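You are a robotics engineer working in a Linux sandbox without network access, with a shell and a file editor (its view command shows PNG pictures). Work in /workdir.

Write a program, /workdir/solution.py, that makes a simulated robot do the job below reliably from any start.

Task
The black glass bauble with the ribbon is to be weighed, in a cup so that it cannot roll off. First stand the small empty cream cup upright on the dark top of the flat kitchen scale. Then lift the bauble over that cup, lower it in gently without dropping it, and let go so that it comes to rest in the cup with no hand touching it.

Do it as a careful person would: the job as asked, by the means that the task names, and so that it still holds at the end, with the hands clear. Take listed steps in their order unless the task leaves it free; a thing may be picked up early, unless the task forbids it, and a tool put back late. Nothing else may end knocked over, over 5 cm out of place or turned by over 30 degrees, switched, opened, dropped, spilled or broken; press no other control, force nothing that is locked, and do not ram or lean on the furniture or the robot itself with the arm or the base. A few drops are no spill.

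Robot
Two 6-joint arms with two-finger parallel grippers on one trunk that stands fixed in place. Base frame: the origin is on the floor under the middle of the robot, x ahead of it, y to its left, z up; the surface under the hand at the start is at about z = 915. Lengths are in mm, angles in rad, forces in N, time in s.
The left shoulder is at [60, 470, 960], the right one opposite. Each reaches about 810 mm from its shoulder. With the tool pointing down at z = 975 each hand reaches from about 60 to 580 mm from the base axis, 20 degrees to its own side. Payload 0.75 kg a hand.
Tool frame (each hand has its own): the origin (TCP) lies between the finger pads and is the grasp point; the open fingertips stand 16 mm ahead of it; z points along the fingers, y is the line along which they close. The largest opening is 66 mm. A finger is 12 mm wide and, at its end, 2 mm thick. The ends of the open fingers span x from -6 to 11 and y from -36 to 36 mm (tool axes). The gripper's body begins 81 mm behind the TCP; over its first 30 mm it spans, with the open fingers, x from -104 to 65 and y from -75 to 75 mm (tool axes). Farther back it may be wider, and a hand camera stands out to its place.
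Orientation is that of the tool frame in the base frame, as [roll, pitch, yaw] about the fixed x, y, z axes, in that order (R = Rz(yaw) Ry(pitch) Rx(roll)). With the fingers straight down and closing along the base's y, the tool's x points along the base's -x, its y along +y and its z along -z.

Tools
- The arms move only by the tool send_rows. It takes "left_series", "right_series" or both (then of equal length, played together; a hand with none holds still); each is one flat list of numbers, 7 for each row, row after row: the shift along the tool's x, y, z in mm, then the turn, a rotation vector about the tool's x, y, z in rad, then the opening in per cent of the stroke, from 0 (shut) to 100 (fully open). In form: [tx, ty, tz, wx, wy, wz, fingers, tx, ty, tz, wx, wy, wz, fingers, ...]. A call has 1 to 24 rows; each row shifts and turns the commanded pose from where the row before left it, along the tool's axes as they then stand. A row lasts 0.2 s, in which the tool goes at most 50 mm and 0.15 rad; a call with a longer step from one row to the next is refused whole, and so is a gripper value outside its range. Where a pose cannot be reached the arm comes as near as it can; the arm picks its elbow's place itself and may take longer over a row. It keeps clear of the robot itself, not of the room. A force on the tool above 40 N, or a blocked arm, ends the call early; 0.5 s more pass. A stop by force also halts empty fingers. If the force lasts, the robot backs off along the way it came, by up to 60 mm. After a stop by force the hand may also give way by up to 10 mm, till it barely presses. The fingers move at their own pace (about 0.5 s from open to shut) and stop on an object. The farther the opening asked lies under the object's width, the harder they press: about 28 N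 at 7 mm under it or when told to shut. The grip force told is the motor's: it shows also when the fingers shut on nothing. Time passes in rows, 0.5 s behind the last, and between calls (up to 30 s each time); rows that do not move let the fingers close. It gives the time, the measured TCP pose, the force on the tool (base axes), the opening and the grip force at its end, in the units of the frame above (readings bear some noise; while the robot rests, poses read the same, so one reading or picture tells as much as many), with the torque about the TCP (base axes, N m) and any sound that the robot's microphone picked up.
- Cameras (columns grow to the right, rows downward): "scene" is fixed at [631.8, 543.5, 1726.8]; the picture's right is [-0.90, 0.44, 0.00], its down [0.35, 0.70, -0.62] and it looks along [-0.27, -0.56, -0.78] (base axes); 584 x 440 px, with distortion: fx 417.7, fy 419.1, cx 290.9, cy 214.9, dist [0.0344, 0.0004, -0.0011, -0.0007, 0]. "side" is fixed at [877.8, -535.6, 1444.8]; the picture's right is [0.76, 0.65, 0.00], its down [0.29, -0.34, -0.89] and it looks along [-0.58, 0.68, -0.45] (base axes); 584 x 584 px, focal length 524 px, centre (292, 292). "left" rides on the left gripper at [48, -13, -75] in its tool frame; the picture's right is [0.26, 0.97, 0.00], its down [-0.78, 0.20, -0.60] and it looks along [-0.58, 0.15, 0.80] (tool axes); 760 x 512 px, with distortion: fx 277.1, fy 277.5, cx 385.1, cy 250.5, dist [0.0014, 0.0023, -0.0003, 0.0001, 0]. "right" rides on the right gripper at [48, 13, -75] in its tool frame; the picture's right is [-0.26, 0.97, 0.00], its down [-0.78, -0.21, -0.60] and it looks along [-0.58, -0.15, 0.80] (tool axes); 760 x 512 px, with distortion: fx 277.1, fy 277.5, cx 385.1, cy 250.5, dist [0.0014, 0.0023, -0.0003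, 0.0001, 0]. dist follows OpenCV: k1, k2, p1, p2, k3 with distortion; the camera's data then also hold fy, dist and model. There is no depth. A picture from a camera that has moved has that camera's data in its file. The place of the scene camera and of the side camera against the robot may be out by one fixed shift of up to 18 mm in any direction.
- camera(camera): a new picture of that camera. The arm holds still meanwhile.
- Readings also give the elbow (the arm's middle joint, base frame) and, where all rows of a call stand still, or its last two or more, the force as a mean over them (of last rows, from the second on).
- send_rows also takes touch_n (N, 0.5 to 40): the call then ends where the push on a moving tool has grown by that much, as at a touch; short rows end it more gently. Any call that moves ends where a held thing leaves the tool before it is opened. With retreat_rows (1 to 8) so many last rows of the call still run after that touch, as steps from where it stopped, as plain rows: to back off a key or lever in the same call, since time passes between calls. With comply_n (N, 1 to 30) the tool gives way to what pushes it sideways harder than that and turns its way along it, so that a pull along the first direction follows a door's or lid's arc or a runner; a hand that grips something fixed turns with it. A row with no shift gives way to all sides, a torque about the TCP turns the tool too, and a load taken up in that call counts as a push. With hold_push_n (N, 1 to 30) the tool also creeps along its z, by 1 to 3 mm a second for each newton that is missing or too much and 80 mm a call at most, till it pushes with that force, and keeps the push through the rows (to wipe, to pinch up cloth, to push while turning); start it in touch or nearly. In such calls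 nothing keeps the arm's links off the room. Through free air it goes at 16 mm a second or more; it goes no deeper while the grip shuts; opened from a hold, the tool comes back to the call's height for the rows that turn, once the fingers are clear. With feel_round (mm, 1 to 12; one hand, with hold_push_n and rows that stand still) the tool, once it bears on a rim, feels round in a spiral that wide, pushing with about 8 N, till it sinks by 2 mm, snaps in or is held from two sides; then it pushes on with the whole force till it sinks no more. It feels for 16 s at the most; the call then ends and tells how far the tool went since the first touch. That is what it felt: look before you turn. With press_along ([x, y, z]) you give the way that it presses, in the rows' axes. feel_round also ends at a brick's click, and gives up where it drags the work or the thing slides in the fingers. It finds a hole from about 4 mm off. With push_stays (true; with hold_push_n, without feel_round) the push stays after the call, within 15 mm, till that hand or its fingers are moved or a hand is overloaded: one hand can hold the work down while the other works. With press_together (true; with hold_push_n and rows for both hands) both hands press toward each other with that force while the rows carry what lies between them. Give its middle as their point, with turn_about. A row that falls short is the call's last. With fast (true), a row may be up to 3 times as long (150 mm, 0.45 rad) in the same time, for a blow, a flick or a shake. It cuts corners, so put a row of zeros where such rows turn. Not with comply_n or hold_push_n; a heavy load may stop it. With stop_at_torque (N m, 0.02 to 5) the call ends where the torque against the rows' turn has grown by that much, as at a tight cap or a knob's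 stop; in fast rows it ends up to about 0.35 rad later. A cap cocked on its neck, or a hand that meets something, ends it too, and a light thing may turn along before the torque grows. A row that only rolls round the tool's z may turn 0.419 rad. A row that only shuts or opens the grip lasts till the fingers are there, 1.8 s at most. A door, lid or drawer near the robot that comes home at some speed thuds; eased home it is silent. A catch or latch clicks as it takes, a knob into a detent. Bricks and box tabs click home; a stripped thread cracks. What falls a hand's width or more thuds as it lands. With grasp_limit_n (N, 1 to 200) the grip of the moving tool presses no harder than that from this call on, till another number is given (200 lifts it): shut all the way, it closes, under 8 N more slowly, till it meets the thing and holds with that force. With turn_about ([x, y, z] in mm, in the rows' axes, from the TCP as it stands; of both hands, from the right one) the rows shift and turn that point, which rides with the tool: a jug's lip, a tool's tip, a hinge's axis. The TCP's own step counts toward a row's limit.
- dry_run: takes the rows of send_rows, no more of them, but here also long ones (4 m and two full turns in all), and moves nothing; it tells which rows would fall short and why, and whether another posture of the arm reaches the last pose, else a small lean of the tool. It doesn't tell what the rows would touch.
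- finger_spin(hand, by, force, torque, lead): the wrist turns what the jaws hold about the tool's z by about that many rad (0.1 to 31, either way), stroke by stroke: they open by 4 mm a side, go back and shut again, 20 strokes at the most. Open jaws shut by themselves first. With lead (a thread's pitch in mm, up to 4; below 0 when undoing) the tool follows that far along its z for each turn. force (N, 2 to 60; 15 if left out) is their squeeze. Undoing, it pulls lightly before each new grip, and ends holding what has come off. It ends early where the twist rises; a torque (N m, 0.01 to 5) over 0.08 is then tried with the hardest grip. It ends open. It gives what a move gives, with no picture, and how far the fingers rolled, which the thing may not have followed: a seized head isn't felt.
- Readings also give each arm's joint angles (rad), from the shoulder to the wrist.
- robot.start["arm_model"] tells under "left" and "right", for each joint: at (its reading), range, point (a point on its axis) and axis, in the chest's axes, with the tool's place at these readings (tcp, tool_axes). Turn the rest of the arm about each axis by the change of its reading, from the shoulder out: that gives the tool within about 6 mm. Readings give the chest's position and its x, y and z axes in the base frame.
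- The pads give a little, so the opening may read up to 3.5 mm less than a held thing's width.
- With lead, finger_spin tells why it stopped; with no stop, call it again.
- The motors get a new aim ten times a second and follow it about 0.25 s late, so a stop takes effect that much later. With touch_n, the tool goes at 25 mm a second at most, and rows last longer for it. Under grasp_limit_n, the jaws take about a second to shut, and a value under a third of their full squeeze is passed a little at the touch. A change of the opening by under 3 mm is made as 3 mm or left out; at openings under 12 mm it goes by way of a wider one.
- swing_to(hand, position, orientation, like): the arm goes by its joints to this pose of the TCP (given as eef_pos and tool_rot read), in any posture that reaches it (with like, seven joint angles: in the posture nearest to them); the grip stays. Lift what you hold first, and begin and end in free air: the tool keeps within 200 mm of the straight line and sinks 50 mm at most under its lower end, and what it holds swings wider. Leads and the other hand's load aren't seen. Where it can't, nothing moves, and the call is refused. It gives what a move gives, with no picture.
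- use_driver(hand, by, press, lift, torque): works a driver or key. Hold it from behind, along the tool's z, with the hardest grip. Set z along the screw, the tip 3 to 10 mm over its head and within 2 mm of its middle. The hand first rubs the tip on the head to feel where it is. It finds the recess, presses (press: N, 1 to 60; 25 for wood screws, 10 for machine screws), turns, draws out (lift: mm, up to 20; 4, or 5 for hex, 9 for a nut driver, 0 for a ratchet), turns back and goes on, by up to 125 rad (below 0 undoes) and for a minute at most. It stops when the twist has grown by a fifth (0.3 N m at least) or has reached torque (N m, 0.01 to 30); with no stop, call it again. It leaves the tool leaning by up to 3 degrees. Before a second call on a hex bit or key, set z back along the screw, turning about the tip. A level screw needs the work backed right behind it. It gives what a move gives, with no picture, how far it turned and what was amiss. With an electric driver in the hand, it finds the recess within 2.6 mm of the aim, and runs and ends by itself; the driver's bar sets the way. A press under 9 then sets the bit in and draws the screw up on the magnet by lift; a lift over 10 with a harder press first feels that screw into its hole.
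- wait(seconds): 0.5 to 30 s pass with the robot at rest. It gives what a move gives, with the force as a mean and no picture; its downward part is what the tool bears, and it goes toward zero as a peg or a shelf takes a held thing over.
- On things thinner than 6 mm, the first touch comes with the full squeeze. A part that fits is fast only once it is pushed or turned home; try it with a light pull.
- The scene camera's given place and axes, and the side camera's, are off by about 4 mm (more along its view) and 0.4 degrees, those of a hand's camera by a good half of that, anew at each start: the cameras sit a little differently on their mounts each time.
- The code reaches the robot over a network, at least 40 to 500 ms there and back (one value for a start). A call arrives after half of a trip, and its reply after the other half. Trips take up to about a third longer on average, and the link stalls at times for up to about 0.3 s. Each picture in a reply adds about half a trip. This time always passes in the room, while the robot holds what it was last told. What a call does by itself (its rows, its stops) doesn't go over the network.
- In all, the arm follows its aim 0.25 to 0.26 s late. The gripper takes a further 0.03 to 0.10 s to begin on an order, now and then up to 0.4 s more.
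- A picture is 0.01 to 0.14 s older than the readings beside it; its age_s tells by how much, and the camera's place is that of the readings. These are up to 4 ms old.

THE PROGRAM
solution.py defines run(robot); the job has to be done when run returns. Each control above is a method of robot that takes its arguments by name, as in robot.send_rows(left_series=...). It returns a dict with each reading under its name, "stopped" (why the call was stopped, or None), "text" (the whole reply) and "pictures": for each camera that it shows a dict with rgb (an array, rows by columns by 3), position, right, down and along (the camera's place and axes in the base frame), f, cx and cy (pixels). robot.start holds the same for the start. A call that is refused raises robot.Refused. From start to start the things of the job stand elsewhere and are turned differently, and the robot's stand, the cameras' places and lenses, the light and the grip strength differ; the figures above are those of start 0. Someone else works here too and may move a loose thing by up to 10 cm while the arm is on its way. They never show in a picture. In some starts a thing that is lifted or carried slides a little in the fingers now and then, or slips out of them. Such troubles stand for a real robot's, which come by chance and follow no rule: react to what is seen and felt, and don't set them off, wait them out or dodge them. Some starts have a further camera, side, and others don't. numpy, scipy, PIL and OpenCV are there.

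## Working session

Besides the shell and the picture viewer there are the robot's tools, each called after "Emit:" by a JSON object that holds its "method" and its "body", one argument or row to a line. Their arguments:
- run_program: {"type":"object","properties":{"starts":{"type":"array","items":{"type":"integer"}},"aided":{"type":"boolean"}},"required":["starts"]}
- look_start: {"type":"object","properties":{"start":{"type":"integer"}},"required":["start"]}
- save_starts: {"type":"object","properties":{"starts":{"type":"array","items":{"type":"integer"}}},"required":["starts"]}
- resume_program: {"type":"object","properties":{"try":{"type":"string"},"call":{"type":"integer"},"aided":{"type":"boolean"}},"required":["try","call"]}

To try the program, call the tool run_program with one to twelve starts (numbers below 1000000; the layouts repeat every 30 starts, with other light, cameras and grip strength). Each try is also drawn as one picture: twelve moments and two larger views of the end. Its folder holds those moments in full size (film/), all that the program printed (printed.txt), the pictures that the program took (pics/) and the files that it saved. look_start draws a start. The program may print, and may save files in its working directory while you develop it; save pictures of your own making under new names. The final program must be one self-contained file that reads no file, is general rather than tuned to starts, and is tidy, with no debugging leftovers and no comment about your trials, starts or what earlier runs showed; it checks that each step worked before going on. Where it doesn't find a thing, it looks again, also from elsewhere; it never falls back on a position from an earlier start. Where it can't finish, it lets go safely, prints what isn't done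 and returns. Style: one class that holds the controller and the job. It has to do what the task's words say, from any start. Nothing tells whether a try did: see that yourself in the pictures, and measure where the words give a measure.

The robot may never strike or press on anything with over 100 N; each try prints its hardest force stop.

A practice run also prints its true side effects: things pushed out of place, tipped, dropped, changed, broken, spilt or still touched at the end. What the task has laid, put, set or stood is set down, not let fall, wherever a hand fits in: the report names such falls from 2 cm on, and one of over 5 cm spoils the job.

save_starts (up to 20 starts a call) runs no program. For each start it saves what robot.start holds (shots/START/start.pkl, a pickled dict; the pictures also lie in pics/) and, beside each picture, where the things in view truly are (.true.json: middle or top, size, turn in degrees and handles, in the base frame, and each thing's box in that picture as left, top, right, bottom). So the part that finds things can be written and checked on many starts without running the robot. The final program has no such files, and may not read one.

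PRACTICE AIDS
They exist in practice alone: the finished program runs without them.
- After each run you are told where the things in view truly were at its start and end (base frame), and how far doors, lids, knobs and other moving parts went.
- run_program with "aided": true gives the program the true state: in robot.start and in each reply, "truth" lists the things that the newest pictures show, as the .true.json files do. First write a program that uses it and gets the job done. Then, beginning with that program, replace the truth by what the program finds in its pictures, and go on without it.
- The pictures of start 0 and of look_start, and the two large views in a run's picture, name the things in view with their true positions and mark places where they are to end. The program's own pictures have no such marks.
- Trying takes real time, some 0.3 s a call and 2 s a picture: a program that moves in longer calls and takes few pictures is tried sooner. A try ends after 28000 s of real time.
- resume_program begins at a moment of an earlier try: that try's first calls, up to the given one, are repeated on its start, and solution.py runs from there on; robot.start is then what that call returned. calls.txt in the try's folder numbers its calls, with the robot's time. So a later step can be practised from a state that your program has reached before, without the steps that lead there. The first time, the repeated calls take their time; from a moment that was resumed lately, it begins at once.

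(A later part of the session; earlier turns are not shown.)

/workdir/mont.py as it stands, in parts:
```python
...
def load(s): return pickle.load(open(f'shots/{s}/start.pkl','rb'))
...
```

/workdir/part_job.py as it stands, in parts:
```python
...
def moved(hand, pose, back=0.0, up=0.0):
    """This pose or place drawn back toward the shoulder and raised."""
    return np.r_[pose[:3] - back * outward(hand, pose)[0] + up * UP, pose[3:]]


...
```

View /workdir/v/ends.png

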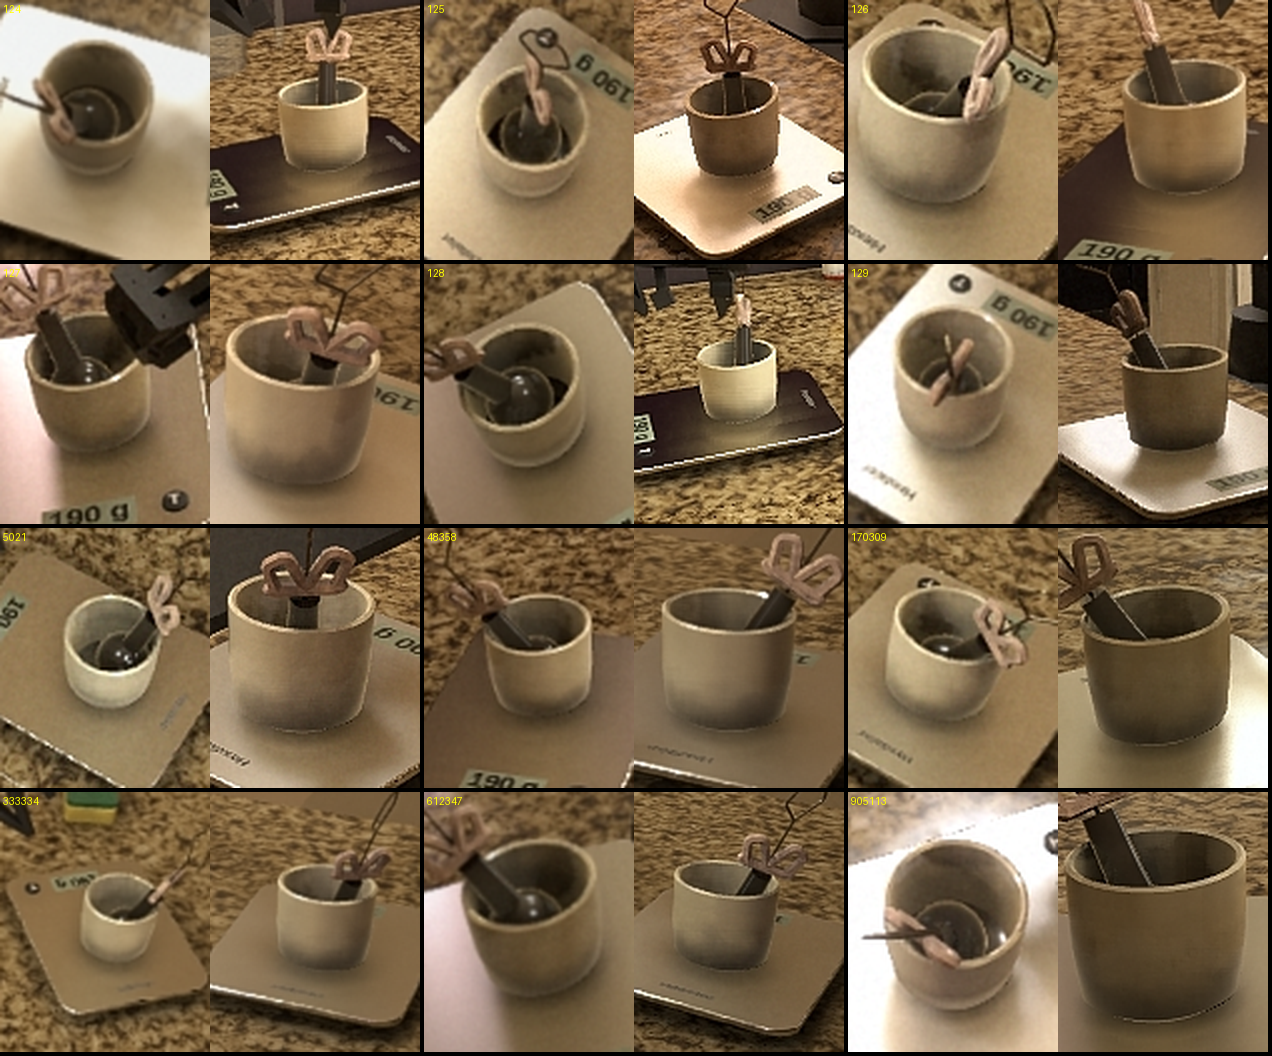

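```bash
cd /workdir; cat > moved.py <<'EOF'
import glob, json
import numpy as np
from PIL import Image, ImageDraw
def proj(c, p):
    q = np.array([c["right"], c["down"], c["along"]]) @ (np.array(p) - c["position"])
    return c["cx"] + c["f"] * q[0] / q[2], c["cy"] + c.get("fy", c["f"]) * q[1] / q[2]
cups = {103: (582, -216), 104: (612, -191), 108: (461, -237), 109: (533, -184), 111: (501, -478), 113: (455, -266), 115: (470, -86), 118: (440, -281),
        119: (589, -109), 120: (421, -199), 123: (404, -33), 48358: (440, -281), 612347: (409, -108), 905113: (582, -216)}
m = Image.new("RGB", (1280, 4 * 165 + 300))
for i, (s, xy) in enumerate(cups.items()):
    d = glob.glob(f"runs/0*_start{s}")[-1]
    for k, j in enumerate(sorted(glob.glob(d + "/pics/*_side.json"))[:2]):
        c = json.load(open(j)); im = Image.open(j.replace(".json", ".png")).convert("RGB")
        u, v = proj(c, [*xy, 948]); r = 150 * c["f"] / np.linalg.norm(np.array([*xy, 948]) - c["position"])
        t = im.crop([int(x) for x in (u - r, v - r, u + r, v + r)]).resize((158, 158), Image.LANCZOS)
        dr = ImageDraw.Draw(t); dr.line([73, 79, 85, 79], fill="red"); dr.line([79, 73, 79, 85], fill="red"); dr.text((2, 2), f"{s} #{j.split('/')[-1][:3]}", fill="yellow")
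        m.paste(t, (320 * (i % 4) + 158 * k, 165 * (i // 4)))
for i, s in enumerate((124, 127, 128)):
    im = Image.open(sorted(glob.glob(f"runs/021_start{s}/film/*.png"))[-1]).convert("RGB").resize((400, 300))
    ImageDraw.Draw(im).text((2, 2), f"{s} end", fill="yellow")
    m.paste(im, (420 * i, 660))
m.save("v/moved.png")
EOF
python moved.py
```

```text
(no output)
```

View /workdir/v/moved.png

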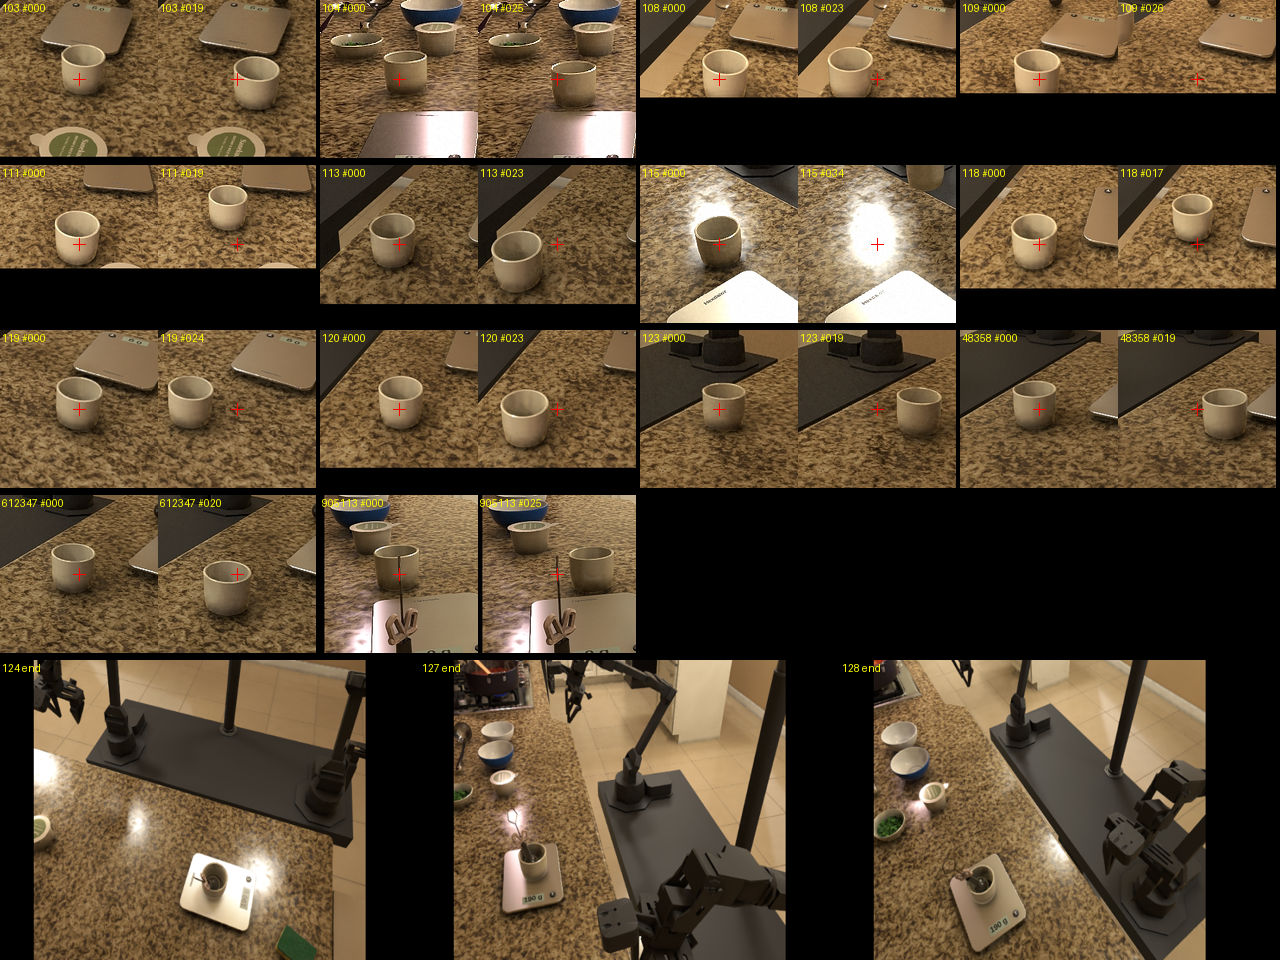

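```bash
cd /workdir; cat > two.py <<'EOF'
import glob
from PIL import Image, ImageDraw
m = Image.new("RGB", (1280, 4 * 241))
for i, s in enumerate((109, 115)):
    d = glob.glob(f"runs/0*_start{s}")[-1]
    for k, j in enumerate(sorted(glob.glob(d + "/pics/*_scene.png"))[:8]):
        im = Image.open(j).convert("RGB").resize((320, 241), Image.LANCZOS)
        ImageDraw.Draw(im).text((2, 2), f"{s} #{j.split('/')[-1][:3]}", fill="yellow")
        m.paste(im, (320 * (k % 4), 241 * (2 * i + k // 4)))
m.save("v/two.png")
EOF
python two.py; ls runs/019_start109/pics | grep png | tr '\n' ' '; echo; ls runs/020_start115/pics | grep png | tr '\n' ' '
```

```text
000_left.png 000_right.png 000_scene.png 000_side.png 011_right.png 013_right.png 016_right.png 018_right.png 022_right.png 025_scene.png 026_side.png 027_left.png 028_right.png 031_scene.png 032_side.png 033_left.png 034_right.png 052_scene.png 053_side.png 054_left.png 055_right.png 061_left.png 067_left.png 072_scene.png 073_side.png 074_left.png 075_right.png 079_left.png 082_left.png 085_left.png 087_left.png 091_left.png 093_scene.png 094_side.png 095_left.png 096_right.png 105_scene.png 106_side.png 107_left.png 108_right.png 124_scene.png 125_side.png 126_left.png 127_right.png 129_left.png 133_left.png 136_left.png 138_left.png 141_left.png 144_scene.png 145_side.png 146_left.png 147_right.png 157_scene.png 158_side.png 159_left.png 160_right.png 180_scene.png 181_side.png 182_left.png 183_right.png 
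000_left.png 000_right.png 000_scene.png 000_side.png 011_right.png 014_right.png 022_right.png 025_right.png 030_right.png 033_scene.png 034_side.png 035_left.png 036_right.png 045_scene.png 046_side.png 047_left.png 048_right.png 066_scene.png 067_side.png 068_left.png 069_right.png 075_left.png 077_left.png 084_scene.png 085_side.png 086_left.png 087_right.png 091_left.png 094_left.png 098_left.png 100_left.png 105_left.png 107_scene.png 108_side.png 109_left.png 110_right.png 117_scene.png 118_side.png 119_left.png 120_right.png 134_scene.png 135_side.png 136_left.png 137_right.png 139_left.png 143_left.png 146_left.png 148_left.png 152_left.png 155_scene.png 156_side.png 157_left.png 158_right.png 164_scene.png 165_side.png 166_left.png 167_right.png 175_scene.png 176_side.png 177_left.png 178_right.png 199_scene.png 200_side.png 201_left.png 202_right.png 
```

View /workdir/v/two.png

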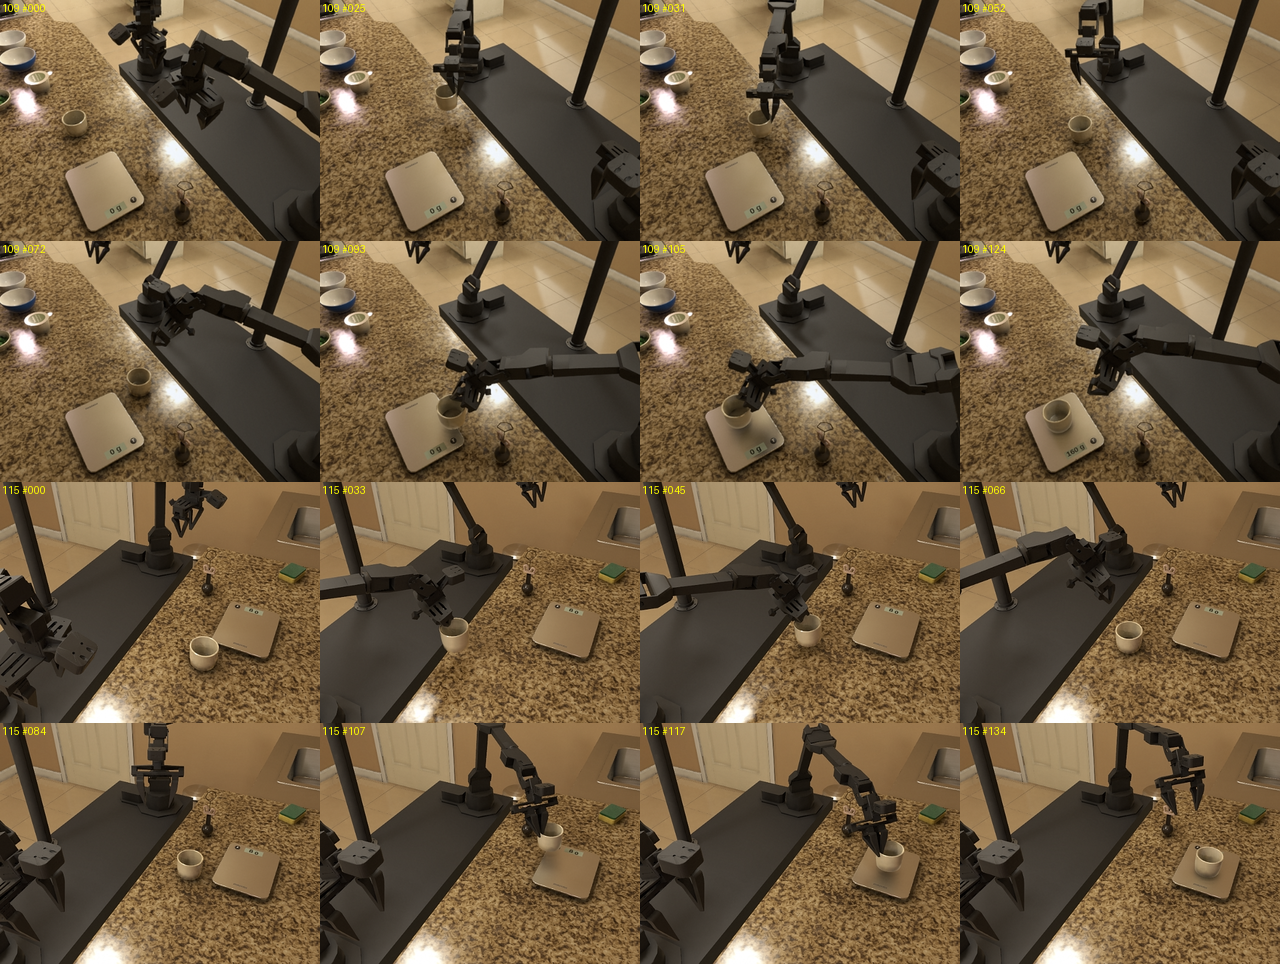

